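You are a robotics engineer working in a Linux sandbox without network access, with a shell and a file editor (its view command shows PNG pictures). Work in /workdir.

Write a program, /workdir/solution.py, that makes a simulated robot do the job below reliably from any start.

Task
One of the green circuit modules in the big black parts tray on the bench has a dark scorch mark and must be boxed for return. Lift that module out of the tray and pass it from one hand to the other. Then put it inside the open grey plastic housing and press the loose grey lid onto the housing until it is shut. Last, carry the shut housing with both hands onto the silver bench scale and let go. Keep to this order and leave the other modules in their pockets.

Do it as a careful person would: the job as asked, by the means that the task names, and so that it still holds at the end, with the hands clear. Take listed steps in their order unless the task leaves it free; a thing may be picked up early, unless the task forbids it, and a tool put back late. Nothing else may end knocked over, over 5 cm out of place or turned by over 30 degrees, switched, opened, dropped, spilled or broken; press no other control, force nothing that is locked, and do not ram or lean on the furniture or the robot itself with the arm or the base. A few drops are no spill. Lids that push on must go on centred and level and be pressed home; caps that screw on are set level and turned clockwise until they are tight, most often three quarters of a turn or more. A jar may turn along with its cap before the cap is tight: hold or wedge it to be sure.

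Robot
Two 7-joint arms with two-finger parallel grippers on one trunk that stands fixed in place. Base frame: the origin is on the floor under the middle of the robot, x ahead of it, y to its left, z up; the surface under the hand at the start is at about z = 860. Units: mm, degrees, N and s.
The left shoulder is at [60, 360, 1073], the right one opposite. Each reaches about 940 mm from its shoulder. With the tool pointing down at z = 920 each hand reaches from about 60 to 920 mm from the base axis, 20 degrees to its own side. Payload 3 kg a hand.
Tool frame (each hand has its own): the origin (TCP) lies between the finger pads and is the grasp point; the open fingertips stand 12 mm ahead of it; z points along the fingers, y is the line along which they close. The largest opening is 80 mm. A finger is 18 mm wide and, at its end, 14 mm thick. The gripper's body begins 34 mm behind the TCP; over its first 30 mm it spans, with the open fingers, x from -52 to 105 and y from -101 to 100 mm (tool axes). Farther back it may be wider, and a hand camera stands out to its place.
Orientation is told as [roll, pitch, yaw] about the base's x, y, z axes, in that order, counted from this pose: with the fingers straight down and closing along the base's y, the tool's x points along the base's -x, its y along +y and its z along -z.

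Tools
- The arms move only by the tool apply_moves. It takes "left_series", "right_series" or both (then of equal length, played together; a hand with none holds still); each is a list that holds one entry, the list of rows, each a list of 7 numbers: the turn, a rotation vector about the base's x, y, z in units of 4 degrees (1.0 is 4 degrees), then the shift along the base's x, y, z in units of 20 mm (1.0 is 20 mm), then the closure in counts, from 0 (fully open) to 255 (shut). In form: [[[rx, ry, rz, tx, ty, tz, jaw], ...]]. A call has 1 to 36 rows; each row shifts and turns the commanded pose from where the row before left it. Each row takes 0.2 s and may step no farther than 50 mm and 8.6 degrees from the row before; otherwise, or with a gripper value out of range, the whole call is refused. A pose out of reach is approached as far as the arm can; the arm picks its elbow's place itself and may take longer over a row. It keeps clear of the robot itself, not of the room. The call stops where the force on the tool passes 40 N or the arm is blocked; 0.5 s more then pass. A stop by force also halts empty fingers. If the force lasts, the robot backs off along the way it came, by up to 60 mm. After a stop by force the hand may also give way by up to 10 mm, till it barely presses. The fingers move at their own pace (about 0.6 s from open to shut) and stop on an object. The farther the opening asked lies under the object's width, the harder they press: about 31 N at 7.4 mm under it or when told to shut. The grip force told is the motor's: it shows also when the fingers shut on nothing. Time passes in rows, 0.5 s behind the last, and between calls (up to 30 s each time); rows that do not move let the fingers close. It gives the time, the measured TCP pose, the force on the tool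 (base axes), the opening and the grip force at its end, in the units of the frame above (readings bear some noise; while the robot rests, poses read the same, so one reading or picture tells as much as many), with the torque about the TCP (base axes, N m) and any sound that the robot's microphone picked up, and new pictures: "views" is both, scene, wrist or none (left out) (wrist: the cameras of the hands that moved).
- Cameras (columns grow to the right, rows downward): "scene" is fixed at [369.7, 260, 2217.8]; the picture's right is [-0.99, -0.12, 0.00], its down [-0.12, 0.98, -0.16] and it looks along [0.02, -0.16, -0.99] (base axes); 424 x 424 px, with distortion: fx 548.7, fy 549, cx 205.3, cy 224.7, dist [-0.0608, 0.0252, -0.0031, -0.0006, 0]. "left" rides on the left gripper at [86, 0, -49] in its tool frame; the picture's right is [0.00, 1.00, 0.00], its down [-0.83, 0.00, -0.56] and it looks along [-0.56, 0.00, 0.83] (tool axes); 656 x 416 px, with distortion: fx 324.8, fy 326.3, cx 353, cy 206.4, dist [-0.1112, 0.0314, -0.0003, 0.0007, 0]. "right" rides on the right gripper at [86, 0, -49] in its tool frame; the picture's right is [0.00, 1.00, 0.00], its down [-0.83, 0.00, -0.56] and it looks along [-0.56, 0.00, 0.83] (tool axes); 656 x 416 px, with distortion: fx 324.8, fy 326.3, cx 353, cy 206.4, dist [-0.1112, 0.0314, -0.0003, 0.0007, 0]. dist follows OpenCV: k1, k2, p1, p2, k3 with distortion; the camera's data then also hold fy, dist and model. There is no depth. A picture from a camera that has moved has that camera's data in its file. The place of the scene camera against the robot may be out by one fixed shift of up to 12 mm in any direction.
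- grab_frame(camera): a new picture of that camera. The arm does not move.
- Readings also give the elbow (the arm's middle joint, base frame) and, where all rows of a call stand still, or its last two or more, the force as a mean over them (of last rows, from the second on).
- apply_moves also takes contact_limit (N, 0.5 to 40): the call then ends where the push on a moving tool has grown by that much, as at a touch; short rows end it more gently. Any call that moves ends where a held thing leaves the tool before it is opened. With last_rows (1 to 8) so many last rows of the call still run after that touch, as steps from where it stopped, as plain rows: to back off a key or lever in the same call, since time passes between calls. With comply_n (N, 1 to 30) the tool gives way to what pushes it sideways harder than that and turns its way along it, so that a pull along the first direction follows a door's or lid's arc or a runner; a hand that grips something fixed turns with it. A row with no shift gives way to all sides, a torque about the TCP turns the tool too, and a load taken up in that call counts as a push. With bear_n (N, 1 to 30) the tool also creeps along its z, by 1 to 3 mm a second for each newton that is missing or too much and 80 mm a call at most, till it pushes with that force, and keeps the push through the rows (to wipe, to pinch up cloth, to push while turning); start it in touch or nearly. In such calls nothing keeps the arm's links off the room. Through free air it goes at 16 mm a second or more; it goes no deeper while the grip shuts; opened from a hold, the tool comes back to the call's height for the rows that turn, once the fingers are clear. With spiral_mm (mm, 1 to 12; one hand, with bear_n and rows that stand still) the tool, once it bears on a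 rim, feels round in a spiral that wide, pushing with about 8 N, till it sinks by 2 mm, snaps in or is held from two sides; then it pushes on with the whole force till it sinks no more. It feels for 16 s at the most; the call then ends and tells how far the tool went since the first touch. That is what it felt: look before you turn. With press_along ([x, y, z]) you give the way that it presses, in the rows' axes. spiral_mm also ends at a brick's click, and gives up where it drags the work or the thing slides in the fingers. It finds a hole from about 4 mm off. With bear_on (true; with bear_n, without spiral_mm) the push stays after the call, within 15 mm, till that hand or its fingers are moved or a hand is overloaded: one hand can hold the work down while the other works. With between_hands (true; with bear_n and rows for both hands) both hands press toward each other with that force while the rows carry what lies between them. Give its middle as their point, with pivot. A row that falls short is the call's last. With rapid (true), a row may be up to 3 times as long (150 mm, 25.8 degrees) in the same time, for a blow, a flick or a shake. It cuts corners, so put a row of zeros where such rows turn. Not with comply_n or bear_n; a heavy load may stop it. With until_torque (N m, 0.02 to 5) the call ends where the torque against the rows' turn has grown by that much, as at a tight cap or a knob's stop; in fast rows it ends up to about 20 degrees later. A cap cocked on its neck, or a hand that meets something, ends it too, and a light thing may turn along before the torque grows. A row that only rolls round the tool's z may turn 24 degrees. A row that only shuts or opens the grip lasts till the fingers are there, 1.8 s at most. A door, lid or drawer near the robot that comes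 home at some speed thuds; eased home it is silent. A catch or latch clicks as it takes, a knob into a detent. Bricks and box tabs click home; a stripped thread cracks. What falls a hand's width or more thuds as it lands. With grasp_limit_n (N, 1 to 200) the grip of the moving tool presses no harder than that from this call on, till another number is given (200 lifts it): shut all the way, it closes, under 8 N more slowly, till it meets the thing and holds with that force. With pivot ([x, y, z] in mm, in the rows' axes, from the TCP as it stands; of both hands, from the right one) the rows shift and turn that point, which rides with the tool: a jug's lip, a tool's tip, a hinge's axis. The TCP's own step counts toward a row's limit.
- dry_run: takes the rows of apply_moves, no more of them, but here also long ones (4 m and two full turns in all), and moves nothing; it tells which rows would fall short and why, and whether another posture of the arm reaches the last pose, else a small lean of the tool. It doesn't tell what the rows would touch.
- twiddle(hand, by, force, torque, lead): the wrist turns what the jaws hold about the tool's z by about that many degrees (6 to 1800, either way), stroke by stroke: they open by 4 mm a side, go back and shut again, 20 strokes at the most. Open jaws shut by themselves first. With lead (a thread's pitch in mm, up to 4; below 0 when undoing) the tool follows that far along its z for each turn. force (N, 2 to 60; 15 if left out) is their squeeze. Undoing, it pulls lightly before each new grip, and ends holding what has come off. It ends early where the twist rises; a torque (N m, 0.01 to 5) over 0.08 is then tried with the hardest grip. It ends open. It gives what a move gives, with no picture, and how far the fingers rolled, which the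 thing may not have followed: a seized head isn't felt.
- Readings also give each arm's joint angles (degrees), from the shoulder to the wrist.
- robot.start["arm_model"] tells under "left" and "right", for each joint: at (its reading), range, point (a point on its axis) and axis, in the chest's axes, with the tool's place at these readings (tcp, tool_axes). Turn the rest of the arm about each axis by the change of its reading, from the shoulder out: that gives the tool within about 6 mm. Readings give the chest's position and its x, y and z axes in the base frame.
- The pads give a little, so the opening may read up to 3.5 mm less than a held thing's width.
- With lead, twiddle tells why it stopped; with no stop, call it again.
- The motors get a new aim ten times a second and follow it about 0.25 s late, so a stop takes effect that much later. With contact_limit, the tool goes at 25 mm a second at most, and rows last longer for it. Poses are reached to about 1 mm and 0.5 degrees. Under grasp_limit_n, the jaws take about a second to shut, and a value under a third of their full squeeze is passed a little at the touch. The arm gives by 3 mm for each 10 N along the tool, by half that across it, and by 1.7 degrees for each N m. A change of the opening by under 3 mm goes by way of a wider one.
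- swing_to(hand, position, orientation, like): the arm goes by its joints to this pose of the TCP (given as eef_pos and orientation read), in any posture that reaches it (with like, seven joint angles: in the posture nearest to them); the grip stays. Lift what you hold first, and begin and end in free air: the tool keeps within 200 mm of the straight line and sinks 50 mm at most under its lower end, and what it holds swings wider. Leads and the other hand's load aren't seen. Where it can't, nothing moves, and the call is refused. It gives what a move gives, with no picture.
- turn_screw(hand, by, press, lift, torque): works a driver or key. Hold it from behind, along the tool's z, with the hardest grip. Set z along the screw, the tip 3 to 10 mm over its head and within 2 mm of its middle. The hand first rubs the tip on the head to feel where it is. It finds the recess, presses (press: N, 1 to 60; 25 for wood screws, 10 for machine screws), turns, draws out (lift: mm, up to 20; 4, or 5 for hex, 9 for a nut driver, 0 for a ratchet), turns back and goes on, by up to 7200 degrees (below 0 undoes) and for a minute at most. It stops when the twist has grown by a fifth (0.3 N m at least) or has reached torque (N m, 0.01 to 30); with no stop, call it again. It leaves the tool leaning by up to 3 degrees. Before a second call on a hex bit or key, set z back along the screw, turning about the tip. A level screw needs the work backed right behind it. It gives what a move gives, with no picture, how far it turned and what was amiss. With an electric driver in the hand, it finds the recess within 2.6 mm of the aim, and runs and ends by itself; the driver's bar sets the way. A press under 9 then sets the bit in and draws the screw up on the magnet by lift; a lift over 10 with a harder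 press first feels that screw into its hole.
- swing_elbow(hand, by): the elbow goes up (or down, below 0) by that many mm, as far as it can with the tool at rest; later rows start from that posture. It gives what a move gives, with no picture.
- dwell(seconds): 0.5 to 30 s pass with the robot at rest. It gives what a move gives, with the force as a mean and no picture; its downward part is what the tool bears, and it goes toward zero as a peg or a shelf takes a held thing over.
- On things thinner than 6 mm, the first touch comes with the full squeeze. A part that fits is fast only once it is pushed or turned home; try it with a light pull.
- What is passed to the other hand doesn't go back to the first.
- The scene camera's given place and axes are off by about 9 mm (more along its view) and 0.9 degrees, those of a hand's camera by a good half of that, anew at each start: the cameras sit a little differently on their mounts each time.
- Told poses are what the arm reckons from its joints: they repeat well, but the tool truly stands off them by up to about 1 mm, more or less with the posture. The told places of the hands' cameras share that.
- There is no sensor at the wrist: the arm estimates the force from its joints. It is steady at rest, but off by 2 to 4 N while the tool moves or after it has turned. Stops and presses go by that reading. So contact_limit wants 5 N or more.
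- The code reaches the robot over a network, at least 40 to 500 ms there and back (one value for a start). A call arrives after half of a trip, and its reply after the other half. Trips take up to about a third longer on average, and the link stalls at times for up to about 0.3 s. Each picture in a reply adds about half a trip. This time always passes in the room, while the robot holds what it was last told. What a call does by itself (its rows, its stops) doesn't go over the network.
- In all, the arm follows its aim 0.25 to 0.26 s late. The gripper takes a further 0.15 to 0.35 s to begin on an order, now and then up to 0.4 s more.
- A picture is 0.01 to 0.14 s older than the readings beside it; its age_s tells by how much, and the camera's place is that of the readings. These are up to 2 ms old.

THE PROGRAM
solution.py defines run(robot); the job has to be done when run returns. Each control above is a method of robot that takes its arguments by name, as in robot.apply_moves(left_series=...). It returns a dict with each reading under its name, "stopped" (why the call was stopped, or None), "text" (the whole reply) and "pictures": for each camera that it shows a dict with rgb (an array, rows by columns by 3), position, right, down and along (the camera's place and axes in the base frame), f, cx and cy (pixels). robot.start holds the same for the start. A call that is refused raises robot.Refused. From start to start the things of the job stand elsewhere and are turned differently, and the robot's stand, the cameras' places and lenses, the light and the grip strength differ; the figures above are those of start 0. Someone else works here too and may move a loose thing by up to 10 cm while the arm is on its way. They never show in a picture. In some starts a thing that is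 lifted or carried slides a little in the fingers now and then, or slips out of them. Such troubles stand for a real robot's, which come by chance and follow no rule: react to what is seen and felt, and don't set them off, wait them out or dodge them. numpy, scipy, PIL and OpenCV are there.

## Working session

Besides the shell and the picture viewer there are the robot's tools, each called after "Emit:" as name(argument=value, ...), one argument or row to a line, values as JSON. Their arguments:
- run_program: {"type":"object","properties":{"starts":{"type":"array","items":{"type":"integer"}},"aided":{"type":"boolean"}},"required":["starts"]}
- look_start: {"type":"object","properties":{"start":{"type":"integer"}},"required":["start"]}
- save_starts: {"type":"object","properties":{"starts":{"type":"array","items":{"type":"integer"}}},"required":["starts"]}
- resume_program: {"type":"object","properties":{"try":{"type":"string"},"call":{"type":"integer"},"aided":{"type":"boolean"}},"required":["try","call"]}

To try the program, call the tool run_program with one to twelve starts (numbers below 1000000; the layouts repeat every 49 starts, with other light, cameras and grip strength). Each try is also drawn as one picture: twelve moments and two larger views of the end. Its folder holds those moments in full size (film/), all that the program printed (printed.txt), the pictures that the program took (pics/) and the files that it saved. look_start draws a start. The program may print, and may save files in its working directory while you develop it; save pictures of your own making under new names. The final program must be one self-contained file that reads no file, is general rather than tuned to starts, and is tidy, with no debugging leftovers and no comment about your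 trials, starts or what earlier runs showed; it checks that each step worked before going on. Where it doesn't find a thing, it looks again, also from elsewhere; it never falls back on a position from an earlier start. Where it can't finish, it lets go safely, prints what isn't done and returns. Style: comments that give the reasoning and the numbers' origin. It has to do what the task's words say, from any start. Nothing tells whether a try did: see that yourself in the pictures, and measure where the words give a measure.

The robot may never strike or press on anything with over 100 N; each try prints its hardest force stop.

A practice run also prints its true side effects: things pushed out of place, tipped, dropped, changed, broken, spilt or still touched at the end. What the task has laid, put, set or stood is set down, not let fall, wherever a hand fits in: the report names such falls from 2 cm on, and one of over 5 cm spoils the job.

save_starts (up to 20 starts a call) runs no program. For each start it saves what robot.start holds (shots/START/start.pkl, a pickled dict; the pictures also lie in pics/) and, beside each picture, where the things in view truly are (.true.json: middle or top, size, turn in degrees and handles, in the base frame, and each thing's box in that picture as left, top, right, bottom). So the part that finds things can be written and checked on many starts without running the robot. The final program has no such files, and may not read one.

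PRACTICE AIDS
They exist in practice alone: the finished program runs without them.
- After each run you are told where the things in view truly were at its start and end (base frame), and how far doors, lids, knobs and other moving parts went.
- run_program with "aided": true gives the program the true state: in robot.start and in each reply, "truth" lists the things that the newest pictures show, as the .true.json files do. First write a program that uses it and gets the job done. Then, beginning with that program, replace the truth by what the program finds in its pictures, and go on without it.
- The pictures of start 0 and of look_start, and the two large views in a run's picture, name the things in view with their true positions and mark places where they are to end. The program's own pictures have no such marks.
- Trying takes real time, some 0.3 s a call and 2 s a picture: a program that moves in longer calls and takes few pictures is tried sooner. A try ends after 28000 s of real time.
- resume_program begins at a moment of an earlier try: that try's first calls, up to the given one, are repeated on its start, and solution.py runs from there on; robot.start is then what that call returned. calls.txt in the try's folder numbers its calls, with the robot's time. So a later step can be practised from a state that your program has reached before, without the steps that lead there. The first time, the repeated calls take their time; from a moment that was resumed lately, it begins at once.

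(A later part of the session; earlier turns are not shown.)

```bash
cd /workdir; cat src/p4_plan.py; cat src/dev_carry.py src/dev_log.py; grep -h "furniture" runs/029_*/log.txt
```

```text
# ---------------------------------------------------------------- plans for a given layout

# Clearances: the least that will do, what to go ahead with, and what to aim for if there is a choice.
SCANT, ENOUGH, AMPLE = 3.0, 7.0, 13.0
CORNER_WIDTH = 30.0             # opening at which the pads meet the two walls of a corner
LIFT = 45.0                     # two-handed carry: well over the scale and its button, yet low
DRAWN = frame(5, 5)             # how far the housing is drawn along while the lid goes on
BOWS = (0, -35, -70)            # a way may bow toward the robot, to pass the tray's corner

Carry = namedtuple('Carry', 'grips way end')


def corner_grip(corner, lean):
    """The tool astride an upright corner of the housing, camera outward, leaning outward.

    The pads (18.5 high) stand proud of the fingers, so they reach the walls under the lid's skirt.
    That begins 31.5 up, and a pad that touched it would prise it off, so they end 3 or 4 lower.
    """
    sx, sy = ((1, 1), (-1, 1), (-1, -1), (1, -1))[corner % 4]
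    inward = frame(sx * HOUSING[0], sy * HOUSING[1], 0, 225 + 90 * corner)
    return inward @ frame(CORNER_WIDTH / 2, 0, 9 + lean / 8, 0, -lean) @ DOWN @ frame(9, 0, -12)


def carry_room(grips, poses, boxes):
    """Clearance of both hands that hold the housing at these poses, and of wrist from wrist."""
    tools = {hand: poses @ grips[hand] for hand in HANDS}
    least = np.minimum(*(room(hand, tools[hand], CORNER_WIDTH + 24, boxes) for hand in HANDS))
    for a, b in itertools.product(*(wrist_of(hand, tools[hand]) for hand in HANDS)):
        least = np.minimum(least, np.linalg.norm(a - b, axis=-1) - 140)     # two wrists' radii
    # The left hand stays on the left, or the arms would cross. The work lies on that side, so the
    # right arm can reach round in front of the left hand less well than the other way about.
    across = tools[LEFT][..., :2, 3] - tools[RIGHT][..., :2, 3]
    bearing = np.degrees(np.arctan2(across[..., 1], across[..., 0]))
    return np.where((bearing > 27) & (bearing < 135), least, -200.0)


def corner_grips(right_leans):
    """Pairs of opposite corners. Upright hands clear most; a little lean parts the wrists."""
    return [{LEFT: corner_grip(corner + 2, left), RIGHT: corner_grip(corner, right)}
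            for right in right_leans for left in (8, 0) for corner in range(4)]


def right_leans(scale):
    """Leaning outward adds to the right arm's reach, which a far scale calls for."""
    distance = np.linalg.norm((scale[:3, 3] - SHOULDER[RIGHT])[:2])
    return (8, 2, 16) if distance < 860 else (16, 26) if distance < 925 else (26,)


def plan_carry(housing, scale, boxes, wanted):
    """Grips and an end pose as near the scale's middle as the arms allow, or None."""
    shifts = [(0, 0)] + [(r * np.cos(a), r * np.sin(a))
                         for r in range(12, 110, 12) for a in np.arange(16) * np.pi / 8]
    options = [(np.hypot(*shift) + 0.15 * abs(turn), shift, turn)
               for shift in shifts for turn in range(-60, 61, 15)]
    options.sort(key=lambda option: option[0])
    costs = np.array([option[0] for option in options])
    ends = np.array([frame(*scale[:2, 3] + shift, scale[2, 3] + SCALE[2], yaw_of(housing) + turn)
                     for _, shift, turn in options])
    # The housing's weight must come well inside the plate, and none of it near the tare button.
    good = (np.abs((inv(scale) @ ends)[:, :2, 3]) < SCALE[:2] - 22).all(1)
    button = carry(inv(ends) @ scale, TARE_BUTTON[None])[:, 0, :2]
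    good &= (np.abs(button) - HOUSING[:2]).max(1) > 22
    ends, costs = ends[good], costs[good]
    others = [box for name, box in boxes.items() if name != 'scale']
    best, least_cost = None, np.inf
    for grips in corner_grips(right_leans(scale)):
        start = carry_room(grips, housing, boxes.values())
        if start < wanted:
            continue
        finish = carry_room(grips, ends, others)
        cost = costs + 2 * np.maximum(20 - np.minimum(start, finish), 0)
        for i in np.argsort(np.where(finish >= wanted, cost, np.inf))[:12]:
            if finish[i] < wanted or cost[i] >= least_cost:
                break
            for bow in BOWS:
                way = way_between(up(housing, LIFT), up(ends[i], LIFT - SCALE[2]), bow)
                if min(carry_room(grips, way, boxes.values()).min(),
                       clearance(way, outline(*LID[:2]), others).min()) >= wanted:
                    best, least_cost = Carry(grips, way, ends[i]), cost[i]
                    break
    return best


def work_room(poses, steps, scale, boxes):
    """The least clearance that these steps would have, for each of several poses of the housing."""
    lid_gone = [box for name, box in boxes.items() if name != 'lid']
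    drawn = DRAWN if 'lid' in steps else np.eye(4)
    rooms = {
        'module': lambda at: room(RIGHT, at @ SEAT @ NOTCH.pose, NOTCH.opening, boxes.values()),
        'lid': lambda at: np.minimum(room(RIGHT, up(at, SHUT) @ WINDOW.pose, WINDOW.opening, lid_gone),
                                     clearance(at, outline(*LID[:2] + 2), lid_gone)),
        'carry': lambda at: np.max([carry_room(grips, at @ drawn, lid_gone)
                                    for grips in corner_grips(right_leans(scale))], 0)}
    least = np.full(len(poses), 200.0)
    for step in steps:
        alive = least > 0
        least[alive] = np.minimum(least[alive], rooms[step](poses[alive]))
    return least


def handles(lid_on):
    """Grips by which one hand can slide the housing along the bench."""
    if not lid_on:      # a wall, over the module's parts and beside its connector
        places = ((28, 62.3, 0), (0, -62.3, 0), (49.3, 0, 90), (-49.3, 0, 90))
        return [Grip(tip(x, y, 24, yaw + flip), 24, 3.5) for x, y, yaw in places for flip in (0, 180)]
    return [grip._replace(pose=up(grip.pose, SHUT)) for grip in variants([0], *LID_GRIPS)]


def plan_slide(housing, steps, scale, boxes, edge, wanted):
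    """The shortest slide along the bench that makes room for the steps: (grip, way) or None."""
    x, y = housing[:2, 3]
    options = sorted((np.hypot(dx, dy) + 0.7 * abs(turn), dx, dy, turn)
                     for dx in range(-192, 61, 12) for dy in range(-156, 157, 12)
                     for turn in range(-90, 91, 10) if x + dx > edge + 55)
    footprint = outline(*HOUSING[:2], 5.0)
    halves = [np.eye(4), frame(yaw=180)] if 'module' in steps else [np.eye(4)]
    for first in range(0, len(options), 300):
        ends = np.array([frame(x + dx, y + dy, min(housing[2, 3], BENCH + 1), yaw_of(housing) + turn)
                         for _, dx, dy, turn in options[first:first + 300]])
        ends = ends[clearance(ends, footprint, boxes.values()) > wanted]
        work = np.max([work_room(ends @ half, steps, scale, boxes) for half in halves], 0)
        for end in ends[work >= wanted]:
            way = way_between(housing, end)
            free = clearance(way, footprint, boxes.values())
            if free.min() < min(ENOUGH, free[0] - 1):
                continue
            grips = handles(lid_on='lid' not in steps and 'module' not in steps)
            rooms = [room(LEFT, way @ grip.pose, grip.opening, boxes.values()).min() for grip in grips]
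            if max(rooms) > ENOUGH:
                return grips[np.argmax(rooms)], way
    return None

_C = {}
def _rng(): return np.random.default_rng(int(abs(_P.start['left_eef_pos'][0]) * 10))
_pc = plan_carry
def plan_carry(housing, scale, boxes, wanted):
    if 'mode' not in _C:
        rng = _rng(); _C['mode'] = 'drop' if rng.random() < 0.67 else 'moved'; _print('inject', _C['mode'])
        if _C['mode'] == 'moved':
            for a in rng.uniform(0, 6.3, 30):
                fake = frame(75 * np.cos(a), 75 * np.sin(a)) @ scale; p = _pc(housing, fake, boxes, wanted)
                if p: _J.at['scale'] = fake; _J.aim = None; log('FAKE SCALE', fake[:3, 3], 'true', scale[:3, 3]); return p
        p = _pc(housing, scale, boxes, wanted)
        if p:
            d = rng.uniform(-25, 15)
            fine = np.concatenate([way_between(a, b) for a, b in zip(p.way, p.way[1:])])
            gap = outside(np.abs((inv(scale) @ fine)[:, :2, 3]) - SCALE[:2]); i = np.argmin(np.abs(gap + d))
            log('DROP AT gap', gap[i]); _C['armed'] = True
            return p._replace(way=np.array([*p.way[:i // 9 + 1], fine[i]]))
    return _pc(housing, scale, boxes, wanted)
_siu = Job.scale_is_under
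def _siu2(job, housing, hands):
    if _C.pop('armed', False) and len(hands) == 2:
        job.arms.jaws({h: CORNER_WIDTH + 24 for h in HANDS}); return False
    return _siu(job, housing, hands)
Job.scale_is_under = _siu2


# ======================= development hooks =======================
import pickle, sys, time, traceback
np.set_printoptions(precision=1, suppress=True, linewidth=200)
_f = open('log.txt', 'w')
_print = print
def log(*a): _print(*a, file=_f, flush=True)
def print(*a): _print(*(str(x)[:110] for x in a)); log('PRINT', *a)
TRUE = {'module back': 'scorched control module', 'module': 'scorched control module', 'module side': 'scorched control module', 'housing': 'module housing', 'shut housing': 'module housing', 'lid': 'housing lid', 'scale': 'bench scale'}
_H = {'module back': -5, 'module': 15, 'module side': 15, 'housing': 19, 'shut housing': 19, 'lid': -5, 'scale': 9}
_P = None
def _where():
    out = []; f = sys._getframe(2)
    while f:
        n = f.f_code.co_name
        if f.f_code.co_filename == _where.__code__.co_filename and n not in ('run', 'play', 'shot', 'fly', 'wrapped') and n[0] not in '<_': out.append(n)
        f = f.f_back
    return '.'.join(out[::-1])
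class _Proxy:
    def __init__(s, robot): s.r = robot; s.start = robot.start; s.Refused = robot.Refused; s.n = 0; s.truth = None; s.last = robot.start; s.seen = {}; s.all = {}
    def __getattr__(s, name):
        fn = getattr(s.r, name)
        def call(**k):
            s.n += 1; r = fn(**k); w = _where()
            if name == 'grab_frame':
                s.truth = r.get('truth'); p = r['pictures'][k['camera']]
                cv2.imwrite(f'c{s.n:03d}.png', p['rgb'][:, :, ::-1])
                cam = _J.cameras[k['camera']]
                pickle.dump({'hand': k['camera'], 'where': w, 'truth': s.truth, 'cam': {a: b for a, b in p.items() if a != 'rgb'}, 'mount': cam.mount, 'cast': cam.cast, 'at': dict(_J.at),
                             'held': {h: (x.name, x.grip.pose) if x else None for h, x in _J.held.items()},
                             'now': {a: b for a, b in s.last.items() if a not in ('pictures', 'truth')}}, open(f'c{s.n:03d}.pkl', 'wb'))
                t = ''
                for x in s.truth or []:
                    if x['name'] in list(TRUE.values()) + ['duct tape']:
                        v = (x['centre'], x['yaw'], x['tilt']); s.all[x['name']] = x
                        if s.seen.get(x['name']) != v: t += f" | {x['name'].split()[-1]} {v}"
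                        s.seen[x['name']] = v
                log(s.n, 'PIC', k['camera'], w, t, 'HEARD ' + r['text'][-80:] if 'heard' in r['text'] else '')
            elif name == 'apply_moves':
                s.last = r; hs = [h for h in HANDS if h + '_series' in k]
                heard = r['text'].partition('heard:')[2].partition('\n')[0]
                log(s.n, f"t{r['time']:.0f}", w, len(k[hs[0] + '_series'][0]), *[f"{h[0]} {np.round(r[h + '_eef_pos']).astype(int).tolist()} F{np.round(r[h + '_contact_force']).astype(int).tolist()} w{r[h + '_gripper_width']} J{np.round(r[h + '_joint angles']).astype(int).tolist()}" for h in hs], ('STOP ' + str(r['stopped'])[:110]) if r['stopped'] else '', 'HEARD' + heard if heard else '')
            else: log(s.n, name, w, r['text'][:200])
            return r
        return call
def _err(name, P):
    x = _P.all.get(TRUE[name])
    if x is None: return f'at {P[:3, 3]} yaw {yaw_of(P):.1f} tilt {tilt_of(P):.1f}'
    d = level(P)[:3, :3].T @ ((P @ frame(z=_H[name]))[:3, 3] - x['centre']); a = wrap(yaw_of(P) - x['yaw'])
    if 'housing' in name: a = wrap(2 * a) / 2
    return f"err {d} yaw {a:.1f} tilt {tilt_of(P):.1f}/{x['tilt']}"
_Q = {}
_fit = fit
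def fit(model, guess, shots, slack):
    r = _fit(model, guess, shots, slack); _Q[r[0][:3, 3].tobytes()] = r[1]
    f = sys._getframe(1).f_code.co_name
    if f in ('track', 'pass_over', 'scale_is_under', 'check_housing'):
        name = [k for k, v in MODELS.items() if v is model][0]; log('   ', f, name, 'q%.2f' % r[1], _err(name, r[0]), 'moved', untwist(inv(guess) @ r[0]))
    return r
def _hook(cls, name, after):
    fn = getattr(cls, name)
    def wrapped(*a, **k):
        t = time.process_time(); r = fn(*a, **k); after(a, r, time.process_time() - t); return r
    setattr(cls, name, wrapped)
def _q(P): return 'q%.2f' % _Q.get(P[:3, 3].tobytes(), -1)
_hook(Job, 'spot', lambda a, r, t: log('    spot', a[1], len(r), *((_q(r[0]), _err(a[1], r[0])) if r else ()), 'cpu %.0f' % t))
_confirm = confirm
def confirm(name, guess, shots):
    r = _confirm(name, guess, shots)
    if sys._getframe(1).f_code.co_name == 'inspect': log('    confirm', name, 'q%.2f' % r[1], _err(name, r[0]))
    return r
_search = search
def search(name, shots, place):
    t = time.process_time(); r = _search(name, shots, place); log('    SEARCH', name, len(shots), 'Q%.2f' % r[1], _err(name, r[0]).replace('err', 'e'), 'cpu %.0f' % (time.process_time() - t)); return r
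_grasp = Job.grasp
def _g(job, hand, name, grip, hover):
    if name in job.lifted: log('    GRIP', name, (grip.pose @ frame(z=12))[:3, 3], 'w', grip.width, 'pitch %.0f' % (180 - tilt_of(grip.pose)), 'lean %.0f' % (180 - tilt_of(job.at[name] @ grip.pose)))
    return _grasp(job, hand, name, grip, hover)
Job.grasp = _g
_hook(Job, 'in_hand', lambda a, r, t: log('    in_hand', a[3], _q(r), _err(a[3], r), 'vs nominal', untwist(a[0].held[a[1]].grip.pose @ inv(a[0].arms.pose(a[1])) @ r)))
_hook(Job, 'press_lid', lambda a, r, t: log('    proud %.1f' % r))
_hook(Job, 'slide_needed', lambda a, r, t: log('    slide', None if r is None else (untwist(inv(r[1][0]) @ r[1][-1]), r[0].width), 'cpu %.0f' % t))
def _bear(a, r, t):
    j = a[0]; log('    mounts', *(untwist(c.mount) for c in j.cameras.values() if c.mount is not None))
    m, l = _P.all.get(TRUE['module']), _P.all.get(TRUE['lid']); f, _, e = j.along_tray(); T = j.fixed['tester']
    if m and l: log('    furniture err: edge %.0f front %.0f left %.0f tester %.0f %.0f' % (j.edge - l['centre'][0] + 150, f - m['centre'][0] + 94, e - m['centre'][1] - 160, T.pose[0, 3] - 150 - l['centre'][0] - 157, T.pose[1, 3] - 130 - l['centre'][1] - 560))
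_hook(Job, 'get_bearings', _bear)
def _state(a, r, t):
    j = a[0]; names = {id(g): k for k, g in globals().items() if isinstance(g, Grip)}
    st = {k: v for k, v in j.__dict__.items() if k not in ('arms', 'cameras', 'fixed', 'held')}
    pickle.dump({'st': st, 'fixed': {k: tuple(b) for k, b in j.fixed.items()}, 'jaw': j.arms.jaw, 'sound': j.arms.sound,
                 'held': {h: x and (x.name, names.get(id(x.grip), tuple(x.grip)), x.sound) for h, x in j.held.items()},
                 'cams': {h: (c.mount, c.cast) for h, c in j.cameras.items()}}, open(f'state{_P.n:03d}.pkl', 'wb')); log('STATE', _P.n)
_hook(Job, 'start_over', _state); _hook(Job, 'get_bearings', _state)
def _init(a, r, t):
    global _J; _J = a[0]
_hook(Job, '__init__', _init)
_run = run
def run(robot):
    global _P; _P = _Proxy(robot)
    try: _run(_P)
    except Exception as e:
        if type(e).__name__ != 'SystemExit_': log(traceback.format_exc()); _print(traceback.format_exc()[-700:])
    log('cpu', time.process_time())
_Lost_init = Lost.__init__
def _lost(self, *a): log('LOST', *a); _print('LOST', *a); raise type('SystemExit_', (Exception,), {})()
Lost.__init__ = _lost
    furniture err: edge -4 front -4 left 3 tester -17 -5
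    furniture err: edge 6 front 0 left 5 tester -15 -3
    furniture err: edge 4 front 0 left 3 tester -17 -1
    furniture err: edge 0 front -1 left 15 tester -15 -5
    furniture err: edge 0 front -6 left 20 tester -17 -4
    furniture err: edge 2 front -2 left 17 tester -17 -4
```

```bash
cd /workdir; for s in 210 211; do echo == $s; awk '/DROP AT/{f=1} f' runs/029_start$s/log.txt | sed 's/ J\[[^]]*\]//g' | cut -c1-230 | head -75; done
```

```text
== 210
DROP AT gap 3.0916217374152097
129 t341 weigh.carry_over.jaws 6 l [460, 298, 1091] F[-3, -1, 2] w54.0 r [420, -500, 1112] F[1, -1, 0] w54.2  
130 t343 weigh.carry_over.travel.park.move 6 l [421, 529, 1112] F[-2, -1, 1] w54.0  
131 t348 weigh.carry_over.travel.move 19 r [424, -25, 974] F[2, 2, 1] w54.2  
132 t352 weigh.carry_over.move 16 l [390, 175, 973] F[1, -2, -1] w54.0  
133 PIC left weigh.carry_over  
134 PIC right weigh.carry_over  
    track shut housing q0.60 err [-0.7 -2.   0.3] yaw -0.5 tilt 0.1/0 moved [ 0.2 -1.6  1.   0.2  0.4 -0.3]
135 t355 weigh.carry_over.move 7 l [396, 154, 931] F[1, -4, -2] w54.0 r [418, 0, 931] F[2, 1, 1] w54.2  
136 t360 weigh.carry_over.feel 21 l [397, 153, 881] F[0, 1, 0] w54.0 r [418, 1, 881] F[0, 1, 0] w54.2  
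137 t364 weigh.carry_over.jaws 6 l [397, 154, 881] F[-1, 7, 0] w25.4 r [419, 0, 881] F[0, -5, 0] w26.9  
138 t366 weigh.carry_over.bear 6 l [397, 155, 925] F[-2, 8, -1] w23.9 r [418, -1, 925] F[0, -6, -4] w25.4  
139 t371 weigh.carry_over.bear 20 l [386, 291, 925] F[-1, 10, -2] w22.7 r [409, 134, 924] F[2, -10, -1] w23.9  
140 t373 weigh.carry_over.jaws 6 l [386, 288, 925] F[0, 1, 0] w53.8 r [408, 137, 925] F[0, 0, -1] w54.0  
141 t375 weigh.carry_over.jaws 6 l [386, 288, 925] F[0, 1, 0] w53.8 r [408, 137, 925] F[0, 0, -1] w54.0  
142 t377 weigh.carry_over.move 8 l [386, 289, 985] F[1, 2, -1] w53.8 r [407, 137, 985] F[-1, 0, -2] w54.0  
143 t381 weigh.carry_over.move 16 l [420, 530, 1111] F[-1, 3, 2] w53.8 r [420, -501, 1111] F[-1, 0, 1] w54.0  
144 t384 weigh.is_on_scale.locate.look_at.jaws 6 l [420, 530, 1111] F[0, 3, 2] w79.8  
145 t386 weigh.is_on_scale.locate.look_at.travel.move 8 l [404, 211, 1081] F[-3, 4, 3] w79.8  
146 PIC left weigh.is_on_scale.locate.look_at  | module ([396.0, 214.0, 897.0], 142.0, 13) | housing ([394.0, 212.0, 897.0], -37.0, 13) | lid ([394.0, 208.0, 914.0], 143.0, 13) 
    spot shut housing 0 cpu 2
147 t390 weigh.is_on_scale.locate.hunches.look_at.travel.move 4 l [458, 156, 1218] F[-3, 4, 2] w79.8  
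148 PIC left weigh.is_on_scale.locate.hunches.look_at  
    spot shut housing 3 q0.60 err [-2.9  1.2 -0.5] yaw -0.6 tilt 0.4/13 cpu 2
149 t395 weigh.is_on_scale.locate.look_at.travel.move 13 l [376, 240, 1050] F[0, 1, 1] w79.8  
150 PIC left weigh.is_on_scale.locate.look_at  
    spot shut housing 0 cpu 2
151 t401 weigh.is_on_scale.locate.look_at.travel.move 12 l [379, 180, 1034] F[-1, 0, 1] w79.8  
152 PIC left weigh.is_on_scale.locate.look_at  
    spot shut housing 0 cpu 1
153 t407 weigh.is_on_scale.locate.hunches.look_at.travel.move 22 l [459, 436, 1217] F[-2, 3, 3] w79.8  
154 PIC left weigh.is_on_scale.locate.hunches.look_at  
    spot shut housing 1 q0.33 err [-10.5  10.5 -18.4] yaw -3.6 tilt 0.7/13 cpu 2
155 t411 weigh.is_on_scale.locate.look_at.travel.move 7 l [401, 196, 1036] F[-2, 4, 4] w79.8  
156 PIC left weigh.is_on_scale.locate.look_at  
    spot shut housing 0 cpu 2
157 t416 weigh.is_on_scale.locate.hunches.look_at.travel.move 9 l [458, -126, 1218] F[-2, 4, 2] w79.8  
158 PIC left weigh.is_on_scale.locate.hunches.look_at  
    spot shut housing 0 cpu 2
159 t421 weigh.is_on_scale.locate.hunches.look_at.travel.move 10 l [250, -304, 1149] F[0, 3, 2] w79.8  
160 PIC left weigh.is_on_scale.locate.hunches.look_at  
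    spot shut housing 0 cpu 2
161 t427 weigh.is_on_scale.locate.inspect.look_at.travel.move 13 l [462, 211, 1055] F[-3, 4, 2] w79.8  
162 PIC left weigh.is_on_scale.locate.inspect.look_at  
163 t430 weigh.is_on_scale.locate.inspect.look_at.travel.park.move 8 l [420, 530, 1112] F[-2, 3, 3] w79.8  
164 swing_to weigh.is_on_scale.locate.inspect.look_at.travel.park.unwind time: 434.8
left_eef_pos: [420.3, 530.3, 1112.2]
left_orientation: [0.3, -0.2, 0.2]
left_contact_force: [-1.1, 3.7, 2.6]
left_ft_torque: [-0.26, 0.03, 0.0]
left_gripper_width: 79.8
left_grip_force: 0.
165 t438 weigh.is_on_scale.locate.inspect.look_at.travel.move 10 l [402, 204, 1067] F[-1, 2, 3] w79.8  
166 PIC left weigh.is_on_scale.locate.inspect.look_at  
167 t441 weigh.is_on_scale.locate.inspect.look_at.travel.move 14 l [391, 207, 1067] F[0, -1, 1] w79.8  
168 PIC left weigh.is_on_scale.locate.inspect.look_at  
    confirm shut housing q0.44 err [-5.9  2.2  9.4] yaw -0.9 tilt 8.0/13
169 t447 weigh.is_on_scale.locate.inspect.look_at.travel.move 21 l [364, 214, 1065] F[-2, 4, 2] w79.8  
170 PIC left weigh.is_on_scale.locate.inspect.look_at  
171 t450 weigh.is_on_scale.locate.inspect.look_at.travel.move 9 l [381, 183, 1063] F[-3, 6, 4] w79.8  
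172 PIC left weigh.is_on_scale.locate.inspect.look_at  
173 t451 weigh.is_on_scale.locate.inspect.look_at.travel.move 2 l [386, 181, 1065] F[-3, 6, 3] w79.8  
174 PIC left weigh.is_on_scale.locate.inspect.look_at  
175 t457 weigh.is_on_scale.locate.inspect.look_at.travel.move 24 l [406, 258, 1060] F[-1, 0, -1] w79.8  
176 PIC left weigh.is_on_scale.locate.inspect.look_at  
177 t461 weigh.is_on_scale.locate.inspect.look_at.travel.move 12 l [430, 212, 1064] F[0, 0, -1] w79.8  
178 PIC left weigh.is_on_scale.locate.inspect.look_at  
    SEARCH shut housing 8 Q0.67 e [-1.2 -0.1 -0.6] yaw 0.5 tilt 13.3/13 cpu 122
179 PIC left weigh.is_on_scale.scale_is_under  
    scale_is_under scale q0.77 err [0.6 1.4 0.9] yaw 0.2 tilt 0.1/0 moved [0.7 0.9 0.  0.1 0.  0.1]
PRINT Setback: the housing does not stand on the scale
180 t493 start_over.back_off 1 l [430, 212, 1066] F[0, 1, 0] w79.8 r [419, -501, 1113] F[0, -1, -2] w54.0  
STATE 180
181 t498 weigh.is_on_scale.locate.look_at.travel.move 26 l [399, 207, 1053] F[-2, 4, 3] w79.8  
182 PIC left weigh.is_on_scale.locate.look_at  
== 211
DROP AT gap 5.969942518813411
156 t442 weigh.carry_over.jaws 6 l [468, 253, 1091] F[2, 0, 0] w53.8 r [420, -501, 1113] F[1, 0, -1] w53.8  
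157 t444 weigh.carry_over.travel.park.move 7 l [419, 530, 1112] F[1, 1, 0] w53.8  
158 t448 weigh.carry_over.travel.move 16 r [352, -47, 973] F[-1, 0, -1] w53.8  
159 t453 weigh.carry_over.move 20 l [397, 152, 971] F[0, 3, 0] w53.8  
160 PIC left weigh.carry_over  
161 PIC right weigh.carry_over  
    track shut housing q0.61 err [-0.3  1.6 -0.1] yaw -0.9 tilt 0.1/0 moved [-0.4 -0.6  1.6 -0.2 -0.  -0.4]
162 t456 weigh.carry_over.move 7 l [394, 126, 930] F[-1, 2, -2] w53.8 r [354, -22, 931] F[-1, 0, -1] w53.8  
163 t462 weigh.carry_over.feel 21 l [394, 126, 880] F[0, 1, 0] w53.8 r [355, -22, 880] F[1, -1, 0] w53.8  
164 t465 weigh.carry_over.jaws 6 l [395, 128, 880] F[2, 7, -1] w22.2 r [354, -24, 880] F[-1, -7, 2] w27.2  
165 t467 weigh.carry_over.bear 6 l [395, 128, 925] F[3, 6, -3] w21.0 r [354, -25, 924] F[-1, -8, 0] w26.0  
166 t472 weigh.carry_over.bear 18 l [408, 239, 925] F[3, 8, -3] w20.2 r [368, 84, 923] F[-1, -8, 0] w25.0  
167 t474 weigh.carry_over.jaws 6 l [407, 237, 925] F[1, 0, -1] w54.2 r [368, 87, 926] F[1, 0, 0] w54.0  
168 t476 weigh.carry_over.jaws 6 l [407, 237, 925] F[1, 0, -2] w54.2 r [368, 87, 926] F[1, 0, 0] w54.0  
169 t479 weigh.carry_over.move 8 l [406, 237, 985] F[1, 1, -1] w54.2 r [368, 87, 985] F[1, 0, 0] w54.0  
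170 t483 weigh.carry_over.move 16 l [420, 531, 1113] F[2, -1, -1] w54.2 r [420, -500, 1111] F[1, 0, 0] w54.0  
171 t485 weigh.is_on_scale.locate.look_at.jaws 6 l [420, 531, 1113] F[2, -1, 0] w80.0  
172 t488 weigh.is_on_scale.locate.look_at.travel.move 9 l [392, 161, 1082] F[3, -2, -1] w80.0  
173 PIC left weigh.is_on_scale.locate.look_at  | module ([392.0, 155.0, 889.0], -62.0, 8) | housing ([387.0, 156.0, 889.0], 119.0, 8) | scale ([425.0, 299.0, 869.0], 94.0, 0) | lid ([387.0, 154.0, 906.0], -62.0, 8) 
    spot shut housing 2 q0.53 err [ 1.3 -0.2  6.2] yaw -0.6 tilt 0.2/8 cpu 3
174 PIC left weigh.is_on_scale.scale_is_under  
    scale_is_under scale q0.15 err [-42.6  34.    0.9] yaw 0.7 tilt 0.6/0 moved [ 0.3  3.4 -0.6  0.3  0.2  0.9]
175 t494 weigh.is_on_scale.locate.look_at.travel.move 4 l [468, 253, 1091] F[5, 0, -1] w80.0  
176 PIC left weigh.is_on_scale.locate.look_at  
    spot scale 1 q0.71 err [ 1.  -0.7  1.5] yaw 0.3 tilt 0.1/0 cpu 0
177 t497 weigh.is_on_scale.locate.look_at.travel.move 2 l [496, 301, 1090] F[4, -1, -1] w80.0  
178 PIC left weigh.is_on_scale.locate.look_at  
    spot scale 1 q0.73 err [ 0.6 -1.4  0.5] yaw 0.5 tilt 0.2/0 cpu 0
PRINT Setback: the housing does not stand on the scale
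179 t499 start_over.back_off 1 l [496, 301, 1091] F[3, 0, -2] w80.0 r [421, -499, 1113] F[0, 1, 0] w54.0  
STATE 179
180 t501 weigh.is_on_scale.locate.look_at.travel.move 5 l [393, 155, 1053] F[2, -1, 0] w80.0  
181 PIC left weigh.is_on_scale.locate.look_at  
    spot shut housing 1 q0.52 err [ 2.   0.7 -8.9] yaw -1.2 tilt 0.5/8 cpu 2
182 t506 weigh.is_on_scale.locate.look_at.travel.move 5 l [496, 297, 1090] F[5, 0, -2] w80.0  
183 PIC left weigh.is_on_scale.locate.look_at  
    spot scale 1 q0.74 err [ 0.5 -1.4  0.3] yaw 0.5 tilt 0.3/0 cpu 0
    slide (array([ 42.4, -22.4,  -0.1,   0. ,   0. ,   0. ]), 25.0) cpu 0
184 t510 weigh.make_room.grasp.jaws 6 l [497, 299, 1089] F[4, -1, 0] w9.5  
185 t513 weigh.make_room.grasp.travel.move 10 l [420, 189, 999] F[1, -1, -1] w9.5  
186 PIC left weigh.make_room.grasp  
    track shut housing q0.38 err [ 1.7  5.2 -6.8] yaw -2.5 tilt 0.3/8 moved [-0.3  4.4  2.1 -0.4  0.4 -1.3]
PRINT Setback: the shut housing is not where it was
187 t515 start_over.back_off 1 l [420, 189, 1003] F[2, -1, -1] w9.5 r [421, -499, 1117] F[0, 1, 2] w54.0  
STATE 187
188 t518 weigh.is_on_scale.locate.look_at.jaws 6 l [420, 189, 1003] F[2, -3, -1] w79.8  
189 t520 weigh.is_on_scale.locate.look_at.travel.move 5 l [394, 154, 1038] F[4, 0, -1] w79.8  
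190 PIC left weigh.is_on_scale.locate.look_at  
    spot shut housing 1 q0.51 err [ 1.8  0.6 -8.4] yaw -1.0 tilt 0.6/8 cpu 2
191 t524 weigh.is_on_scale.locate.look_at.travel.move 5 l [495, 298, 1089] F[4, 0, -1] w79.8  
192 PIC left weigh.is_on_scale.locate.look_at  
    spot scale 1 q0.74 err [ 0.4 -1.5  0.3] yaw 0.5 tilt 0.2/0 cpu 0
    slide (array([ 42.4, -22.5,  -0.6,   0. ,   0. ,   0. ]), 25.0) cpu 0
193 t529 weigh.make_room.grasp.jaws 6 l [496, 300, 1089] F[4, -1, 0] w10.5  
194 t532 weigh.make_room.grasp.travel.move 10 l [419, 190, 1000] F[2, -1, -2] w10.5  
195 PIC left weigh.make_room.grasp  
    track shut housing q0.38 err [ 1.6  5.4 -6.9] yaw -2.5 tilt 0.2/8 moved [-0.2  4.6  1.4 -0.5  0.4 -1.5]
PRINT Setback: the shut housing is not where it was
196 t534 start_over.back_off 1 l [420, 190, 1004] F[3, -2, -1] w10.5 r [421, -499, 1121] F[1, 1, 2] w54.0  
STATE 196
197 t537 weigh.is_on_scale.locate.look_at.jaws 6 l [420, 190, 1003] F[3, -3, -1] w80.0  
198 t539 weigh.is_on_scale.locate.look_at.travel.move 6 l [393, 155, 1039] F[3, -2, -2] w80.0  
199 PIC left weigh.is_on_scale.locate.look_at  
    spot shut housing 1 q0.51 err [ 1.7  0.8 -8.6] yaw -1.0 tilt 0.4/8 cpu 2
200 t543 weigh.is_on_scale.locate.look_at.travel.move 5 l [497, 300, 1090] F[4, 0, -1] w80.0  
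201 PIC left weigh.is_on_scale.locate.look_at  
    spot scale 1 q0.74 err [ 0.3 -1.4  0.7] yaw 0.6 tilt 0.3/0 cpu 0
    slide (array([ 42.4, -22.5,  -0.4,   0. ,   0. ,  -0. ]), 25.0) cpu 0
202 t547 weigh.make_room.grasp.jaws 6 l [497, 300, 1089] F[3, 0, -1] w10.2  
203 t550 weigh.make_room.grasp.travel.move 10 l [420, 189, 999] F[1, 0, -2] w10.2  
204 PIC left weigh.make_room.grasp  
    track shut housing q0.38 err [ 1.5  5.4 -7. ] yaw -2.6 tilt 0.2/8 moved [-0.1  4.3  1.6 -0.5  0.4 -1.6]
PRINT Setback: the shut housing is not where it was
205 t552 start_over.back_off 1 l [420, 189, 1003] F[2, -1, -2] w10.2 r [421, -499, 1125] F[1, 1, 0] w54.0  
```

View /workdir/runs/029_start210/film.png

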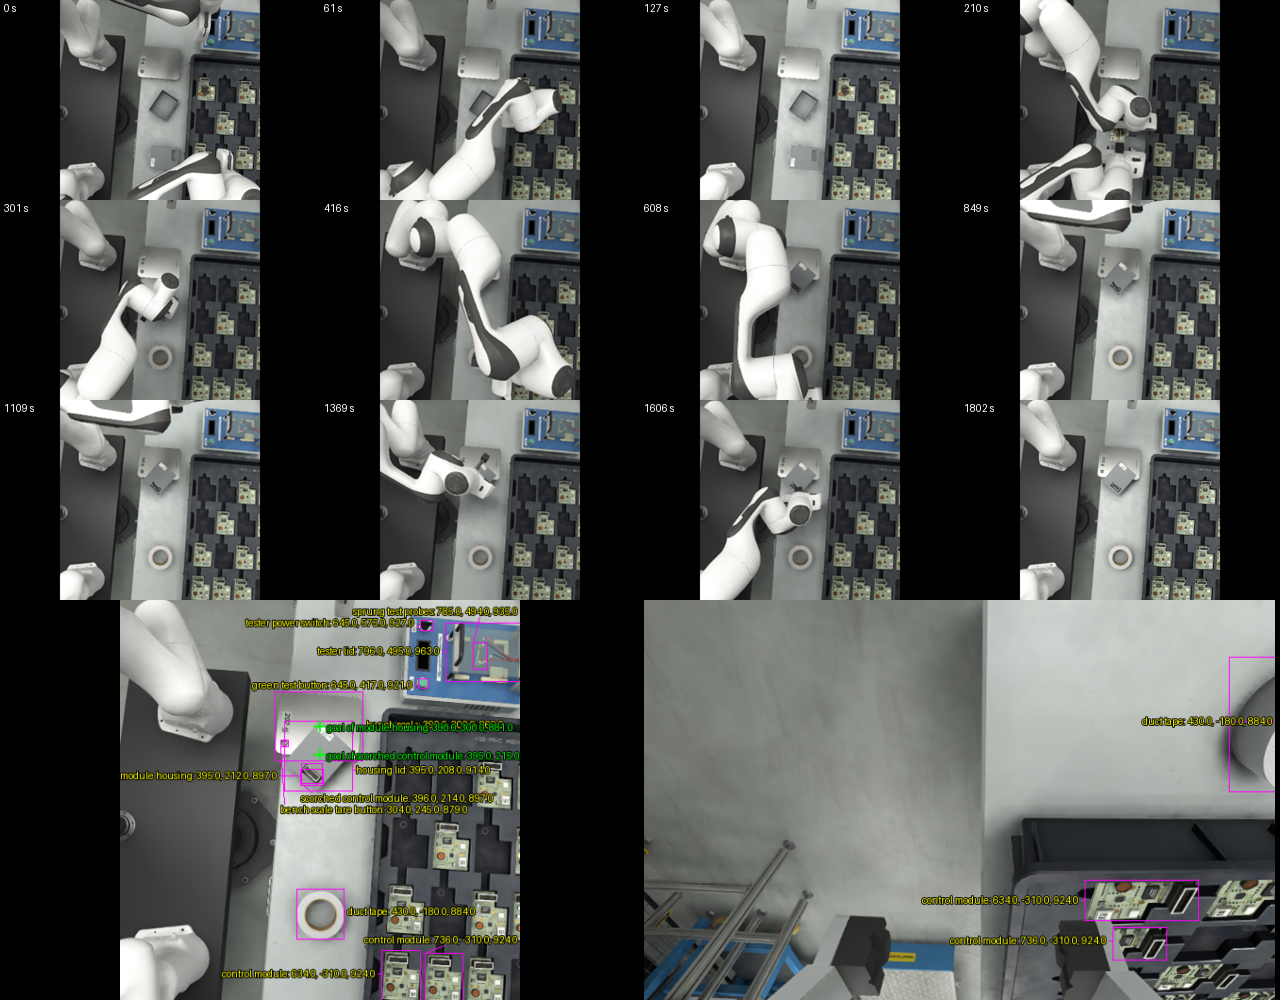

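```bash
cd /workdir; sed -n 1,330p src/p3_sight.py
```

```text
# ---------------------------------------------------------------- what the parts look like

# Points on a part's edges, the edges' directions there, the blocks (two corners each) that may
# hide them, and the height of the face by which the part is searched for.
Model = namedtuple('Model', 'points tangents blocks face')


def polygon(corners, z, rounding=2.0):
    """Points 3 apart along the sides, short of the corners, each with its side's direction."""
    rows = []
    for a, b in zip(np.array(corners, float), np.roll(corners, -1, 0)):
        length = np.linalg.norm(b - a)
        along = (b - a) / length
        rows += [(*a + s * along, z, *along, 0)
                 for s in np.linspace(rounding, length - rounding, int((length - 2 * rounding) / 3) + 1)]
    return rows


def rectangle(x0, x1, y0, y1, z, rounding=2.0):
    return polygon([(x0, y0), (x1, y0), (x1, y1), (x0, y1)], z, rounding)


def border(half_x, half_y, z, rounding=2.0):
    return rectangle(-half_x, half_x, -half_y, half_y, z, rounding)


def circle(x, y, radius, z):
    return [(x + radius * np.cos(a), y + radius * np.sin(a), z, -np.sin(a), np.cos(a), 0)
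            for a in np.arange(16) * np.pi / 8]


def posts(corners, *heights):
    return [(x, y, z, 0, 0, 1) for x, y in corners for z in heights]


def solid(*blocks):
    """Blocks given as x0, x1, y0, y1, z0, z1."""
    return np.array(blocks, float).reshape(-1, 3, 2).swapaxes(1, 2)


def model(edges, blocks, face):
    edges = np.array(edges, float)
    return Model(edges[:, :3], edges[:, 3:], solid(*blocks), face)


def lid_model(top, edges=(), blocks=()):
    """Plate (3 thick), skirt, window and label."""
    window = (-43.2, 11, 32.3, 56.2)
    round_window = ((-54.5, 54.5, -67.5, 32.3), (-54.5, 54.5, 56.2, 67.5),
                    (-54.5, -43.2, 0, 60), (11, 54.5, 0, 60))
    return model([*border(54.5, 67.5, top), *border(55, 68, top - 10, 5), *rectangle(*window, top),
                  *rectangle(*window, top - 3), *rectangle(4, 44.4, -64.5, -46.1, top), *edges],
                 [*((*sides, top - 10, top) for sides in round_window), *blocks], top)


def module_model(edges):
    """The board, the coil on it, and further edges."""
    return model([*polygon(BOARD, 10), *circle(-26, -26, 10, 16), *edges],
                 [(-43, 43, -56, 18, 0, 10), (-43, 11, -56, 56, 0, 10), (-33, -19, -33, -19, 10, 16),
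                  *((*sides, 10, top) for *sides, top in COMPONENTS)], 10)


BOARD = [(-43, -56), (43, -56), (43, 18), (11, 18), (11, 56), (-43, 56)]
# Sides and top of the connector, the shielding can, the white block and the large chip.
COMPONENTS = [(-38.6, 7.3, 34.3, 52, 30), (19, 37.8, -47.6, -25.8, 14.8),
              (19.7, 32.8, -3.6, 7.3, 14.8), (-23.1, -1, 4.2, 20.2, 13.2)]
MODELS = {
    'housing': model(border(50.6, 63.5, 38, 7) + border(47.5, 60.4, 38, 5) + border(50.6, 63.5, 0, 7),
                     [(-50.6, -47.5, -63.5, 63.5, 0, 38), (47.5, 50.6, -63.5, 63.5, 0, 38),
                      (-50.6, 50.6, -63.5, -60.4, 0, 38), (-50.6, 50.6, 60.4, 63.5, 0, 38),
                      (-50.6, 50.6, -63.5, 63.5, 0, FLOOR)], 38),
    'lid': lid_model(0),
    'shut housing': lid_model(SHUT, border(50.6, 63.5, 0, 7), [(-50.6, 50.6, -63.5, 63.5, 0, 38)]),
    'scale': model(border(83.4, 108.4, 18.5, 18) + rectangle(-30, 30, -98, -74, 18.5)       # plate, display
                   + circle(*TARE_BUTTON[:2], 9, 18.5), [(-83.4, 83.4, -108.4, 108.4, 0, 18.5)], 18.5),
    'module': module_model([row for top in COMPONENTS for row in rectangle(*top)]
                           + rectangle(-36.5, 5.2, 36.1, 49.9, 30) + circle(-26, -26, 7.4, 16.3)),
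    # Face down, the module is a bare board, and has a frame of its own that is turned over with it.
    'module back': model([row for z in (0, 10) for row in polygon(np.multiply(BOARD, (-1, 1)), z)],
                         [(-43, 43, -56, 18, 0, 10), (-11, 43, -56, 56, 0, 10)], 10),
    # From the hand that holds it, the module is seen nearly edge-on: its sides tell the most.
    'module side': module_model(polygon(BOARD, 0) + polygon(BOARD, 8.4) + circle(-26, -26, 10, 10)
                                + posts(BOARD, *np.linspace(1.5, 7, 9)))}
# A finger in the tool frame, counted from its pad's face: the end, and the shank that slants out.
FINGER = solid((-9, 9, 0, 15, -6, 12), (-10, 10, 6, 25, -20, -3), (-11, 11, 12, 40, -34, -18))


def hidden(points, eye, blocks):
    """Which points have one of the blocks between them and the eye."""
    rays = (eye - points)[:, None]
    rays = np.where(np.abs(rays) < 1e-6, 1e-6, rays)
    # The blocks are taken a little small, so that they do not hide their own edges.
    low, high = ((blocks[:, side] + inset - points[:, None]) / rays for side, inset in ((0, 0.3), (1, -0.3)))
    enter, leave = np.minimum(low, high).max(-1), np.maximum(low, high).min(-1)
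    return ((enter < leave) & (leave > 0) & (enter < 1)).any(1)


# ---------------------------------------------------------------- pictures

class Shot:
    """A hand camera's picture, with the parts of it that the fingers cover."""

    def __init__(self, picture, tool, opening, mount):
        self.rgb = picture['rgb'].astype(np.float32)
        self.told = frame(*picture['position'])
        axes = np.column_stack([picture['right'], picture['down'], picture['along']])
        self.told[:3, :3] = Rotation.from_matrix(axes).as_matrix()
        self.focus = np.array([picture['f'], picture['fy']])
        self.middle = np.array([picture['cx'], picture['cy']])
        self.distortion = picture['dist']
        self.fingers = [tool @ frame(yaw=half) @ frame(y=opening / 2) for half in (0, 180)]
        self.aim(mount)

    def aim(self, mount):
        """Sets how far the camera truly sits off its told place, if that is known yet."""
        self.pose, self.doubt = (self.told, 8.0) if mount is None else (self.told @ mount, 1.5)
        self.in_the_way = []
        self.free = np.ones(self.rgb.shape[:2], np.float32)
        for finger in self.fingers:
            self.cover(finger, FINGER)

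    def project(self, points):
        """Pixels of points in the base frame; far outside the picture for those behind it."""
        local = carry(inv(self.pose), points)
        x, y = (np.clip(local[..., i] / np.maximum(local[..., 2], 1), -2, 2) for i in (0, 1))
        k1, k2, p1, p2, k3 = self.distortion
        r2 = x * x + y * y
        gain = 1 + r2 * (k1 + r2 * (k2 + r2 * k3)) + 2 * p1 * y + 2 * p2 * x
        return np.stack([x * gain + p2 * r2, y * gain + p1 * r2], -1) * self.focus + self.middle

    def cover(self, pose, blocks):
        """Notes something that stands in front of what is looked for."""
        self.in_the_way.append((pose, blocks))
        for block in blocks:
            corners = self.project(carry(pose, np.array(list(itertools.product(*block.T)))))
            cv2.fillConvexPoly(self.free, cv2.convexHull(corners.astype(np.int32)), 0)

    def sees(self, points, pose, blocks):
        """Which of a part's points are in the picture, and not behind itself or anything else."""
        pixels = self.project(carry(pose, points))
        seen = ((pixels > 3) & (pixels < np.array(self.free.shape[::-1]) - 4)).all(1)
        for place, solid_ in [(pose, blocks), *self.in_the_way]:
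            seen &= ~hidden(carry(inv(place) @ pose, points), (inv(place) @ self.pose)[:3, 3], solid_)
        return seen

    def colours(self, pixels):
        return cv2.remap(self.rgb, pixels.astype(np.float32), None, cv2.INTER_LINEAR,
                         borderMode=cv2.BORDER_REPLICATE)

    def plan_view(self, xs, ys, plane):
        """What lies in a frame's xy plane, drawn square on: colours, and where it is seen."""
        grid = np.stack(np.broadcast_arrays(xs[:, None], ys, 0), -1)
        pixels = self.project(carry(plane, grid)).astype(np.float32)
        return self.colours(pixels), cv2.remap(self.free, pixels, None, cv2.INTER_LINEAR) > 0.99

    def patch(self, model, pose, x0, x1, y0, y1):
        """Colours at those points of a patch of a part's face that are in view, 2 apart."""
        points = np.array([(x, y, model.face + 0.5)
                           for x in np.arange(x0, x1 + 1, 2) for y in np.arange(y0, y1 + 1, 2)])
        return self.colours(self.project(carry(pose, points))[None])[0, self.sees(points, pose, model.blocks)]


def bench_colour(shot, below=np.inf):
    """The bench is neutral and light, and fills most of a picture from above."""
    colours = shot.rgb[(shot.free > 0) & (shot.rgb.max(-1) < below)]
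    low, high = np.percentile(colours[:, 1], (60, 90))
    return np.median(colours[(colours[:, 1] >= low) & (colours[:, 1] <= high)], 0)


class Camera:
    """A hand's camera. Its colour cast is taken from its first picture, which is of the bench."""

    def __init__(self, arms, hand):
        self.arms, self.hand = arms, hand
        self.mount = self.cast = None

    def shot(self):
        picture = self.arms.listen(self.arms.robot.grab_frame(camera=self.hand))['pictures'][self.hand]
        shot = Shot(picture, self.arms.pose(self.hand), self.arms.width(self.hand), self.mount)
        if self.cast is None:
            self.cast = bench_colour(shot, below=250)       # what is clipped has lost its colour
        shot.rgb *= self.cast[1] / self.cast
        return shot


def greenish(colours):
    """A board has 12 % less blue than green, the bench as much and the tray 8 % more.

    What glares till it is clipped may be of any colour.
    """
    red, green, blue = np.moveaxis(colours, -1, 0)
    return (blue < 0.945 * green) & (blue > 0.7 * green) & (red < 1.04 * green) & (green > 50) | (green > 245)


# ---------------------------------------------------------------- finding and measuring a part

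FAINT = 0.015       # change of brightness per pixel, as a share, at which an edge counts half
# Support for a pose. Chance edges give up to 0.3, and the best look-alike in a picture about 0.5;
# glare and shadow leave the true pose between 0.5 and 0.85.
SLIGHT, FAIR, GOOD, CERTAIN = 0.3, 0.4, 0.5, 0.64


def edge_field(colours, seen):
    """Thin edges as complex numbers, the direction doubled: both flanks count alike, texture cancels."""
    dx, dy = np.gradient(np.log(cv2.GaussianBlur(colours.mean(-1), (0, 0), 0.8) + 15))
    slope = (dx + 1j * dy) * cv2.erode(seen.astype(np.uint8), np.ones((5, 5)))
    size = np.abs(slope)
    across = np.array([dx, dy]) / (size + 1e-9)
    crest = size >= np.maximum(*(map_coordinates(size, np.indices(size.shape) + way * across, order=1)
                                 for way in (-1, 1)))
    return gaussian_filter(crest * slope ** 2 / (size ** 2 + FAINT ** 2), 1.2)


def candidates(model, shot, plane, reach):
    """Scores and poses, in a frame's xy plane and near its origin, of faces that lie along edges.

    One FFT per yaw scores every place, on cells of 3 mm. Each quarter turn keeps its own peaks,
    since a rectangle scores fairly well when turned by that much.
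    """
    ticks = np.arange(-reach, reach, 1.5)
    colours, seen = shot.plan_view(ticks, ticks, plane @ frame(z=model.face))
    field = edge_field(colours, seen)[::2, ::2].astype(np.complex64)
    shape = [scipy.fft.next_fast_len(size + 47) for size in field.shape]    # room for the largest part
    spectrum = scipy.fft.fft2(field, shape)
    on_face = model.points[:, 2] == model.face
    places, tangents = (v[on_face, 0] + 1j * v[on_face, 1] for v in (model.points, model.tangents))

    def scores(yaw):
        turn = np.exp(1j * np.radians(yaw))
        template = np.zeros(shape, np.complex64)
        cells = -places * turn / 3
        np.add.at(template, (np.rint(cells.real).astype(int), np.rint(cells.imag).astype(int)),
                  -np.conj(tangents * turn) ** 2)
        return scipy.fft.ifft2(spectrum * scipy.fft.fft2(template)).real[:len(field), :len(field.T)]
    peaks = []
    for yaws in np.arange(-45, 315, 3).reshape(4, -1):
        maps = np.array([scores(yaw) for yaw in yaws])
        best = maps.max(0) * seen[::2, ::2]
        peaks += [(best[i, j] / len(places), ticks[2 * i], ticks[2 * j], 0, yaws[maps[:, i, j].argmax()])
                  for i, j in np.argwhere((best == cv2.dilate(best, np.ones((11, 11)))) & (best > 0))]
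    return ((peak[0], plane @ frame(*peak[1:])) for peak in sorted(peaks, reverse=True))


def clues(model, pose, shot, slack):
    """Looks across each visible point of the model for edges nearby that run the same way.

    Returns, per point: its edge's direction, how a small twist of the part moves it across that
    (pixels per mm or degree), and the offsets (pixels) and strengths (0 to 1) of the five best edges.
    """
    places = carry(pose, model.points)
    pixels = shot.project(places)
    ahead = shot.project(places + 0.1 * model.tangents @ pose[:3, :3].T) - pixels
    per_mm = shot.focus[0] / np.maximum(carry(inv(shot.pose), places)[:, 2], 1)
    length = np.linalg.norm(ahead, axis=1)
    keep = shot.sees(model.points, pose, model.blocks) & (length > 0.025 * per_mm)      # not end-on
    if not keep.any():
        return [np.zeros((0, size)) for size in (3, 6, 5, 5)]
    # The models are good to a few tenths of a mm, so no step needs to be finer than half a mm.
    step = np.maximum(per_mm[keep] / 2, 1)[:, None]
    pixels, along = pixels[keep], ahead[keep] / length[keep, None] * step
    across = along[:, ::-1] * (1, -1)
    nudges = np.array([twist(nudge) for nudge in np.eye(6) * 0.1])
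    rates = ((shot.project(carry(pose @ nudges, model.points[keep])) - pixels) * across).sum(-1).T / 0.1 / step ** 2
    reach = np.clip(2.5 * np.linalg.norm(rates * slack, axis=1), 4, 60)[:, None]
    offsets = np.arange(-np.ceil(reach.max()) - 2, np.ceil(reach.max()) + 2.1, 0.5)
    lines = pixels[:, None] + offsets[:, None] * across[:, None]
    strips = np.array([shot.colours(lines + shift * along[:, None]) for shift in range(-3, 4)])
    strips = gaussian_filter1d(strips, 1.2, axis=2)
    profiles = strips.mean(0)
    light = np.linalg.norm(profiles, axis=-1) + 25
    slopes = np.linalg.norm(np.gradient(profiles, 0.5, axis=1), axis=-1) / light
    unevenness = np.linalg.norm(strips.std(0), axis=-1) / light      # along the edge
    before, here, after = slopes[:, :-2], slopes[:, 1:-1], slopes[:, 2:]
    peak = (here > before) & (here >= after) & (np.abs(offsets[1:-1]) < reach)
    strengths = peak * here ** 2 / (here ** 2 + FAINT ** 2 + (1.5 * unevenness[:, 1:-1]) ** 2)
    offsets = offsets[1:-1] + 0.25 * (after - before) / np.maximum(2 * here - before - after, 1e-6)
    best = np.argsort(-strengths * np.exp(-0.5 * (offsets / reach) ** 2), axis=1)[:, :5]
    return model.tangents[keep], rates, *(np.take_along_axis(values, best, 1) for values in (offsets, strengths))


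def fit(model, guess, shots, slack):
    """The pose near the guess whose edges lie on those of the pictures, and what share of them does.

    Slack tells how far off the guess may be, in mm and degrees about the part's own axes. A rim
    has two edges close together, and a plain descent may settle on the wrong one. So each round
    sets out from many scattered poses and keeps the best, with a narrower window each time.
    """
    slack, pose = np.array(slack, float), guess
    prior = np.diag(slack ** -2.0)
    noise = np.random.default_rng(0).standard_normal((120, 6))
    noise[0] = 0
    for scatter, windows in ((25, (8, 5, 3, 2)), (5, (3, 2, 1.4, 1)), (2, (1.4, 1, 0.8)), (0, (0.8, 0.7, 0.7))):
        found = [clues(model, pose, shot, slack if scatter > 2 else slack / 4) for shot in shots]
        tangents, rates, offsets, strengths = (np.concatenate(values) for values in zip(*found))
        if len(rates) < 20:
            return guess, 0.0
        home = untwist(inv(pose) @ guess)
        steps = np.zeros((1, 6))
        if scatter:
            spread = inv(rates.T @ rates / len(rates) / scatter ** 2 + prior)
            steps = noise @ np.linalg.cholesky(spread).T
        for window in windows:
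            misses = offsets - (steps @ rates.T)[..., None]
            pulls = strengths * np.exp(-0.5 * (misses / window) ** 2)
            # Neighbouring points share their errors, so eight of them count as one.
            pulls /= (pulls.sum(-1, keepdims=True) + 0.3) * window ** 2 * 8
            normal = np.einsum('mn,ni,nj->mij', pulls.sum(-1), rates, rates, optimize=True) + prior
            right = (pulls * offsets).sum(-1) @ rates + prior @ home
            steps = np.linalg.solve(normal, right[..., None])[..., 0]
        misses = offsets - (steps @ rates.T)[..., None]
        support = (strengths * np.exp(-0.5 * (misses / max(window, 1)) ** 2)).max(-1)
        best = np.argmax(support.sum(1) / 8 - 0.5 * (((steps - home) / slack) ** 2).sum(1))
        pose = pose @ twist(steps[best])
    # A part that has shifted along one pair of its sides still fits those, so the worse pair counts.
    runs = tangents[:, :2] ** 2
    return pose, (support[best] @ runs / (runs.sum(0) + 3)).min()


def marked(name, pose, shot):
    """Whether the face shows what marks this part out."""
    def tone(*sides, rank=50):
        greens = shot.patch(MODELS[name], pose, *sides)[:, 1]
        return np.percentile(greens, rank) if len(greens) > 8 else np.nan
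    if name == 'module':        # green along the edges, and scorched in the middle
        margin = np.concatenate([shot.patch(MODELS[name], pose, *sides)
                                 for sides in ((-34, 32, -54, -50), (18, 34, 11, 15), (-24, 0, 23, 25))])
        return (len(margin) > 20 and greenish(margin).mean() > 0.5
                and tone(-20, 8, -14, -6) < 0.7 * np.median(margin[:, 1]))
```

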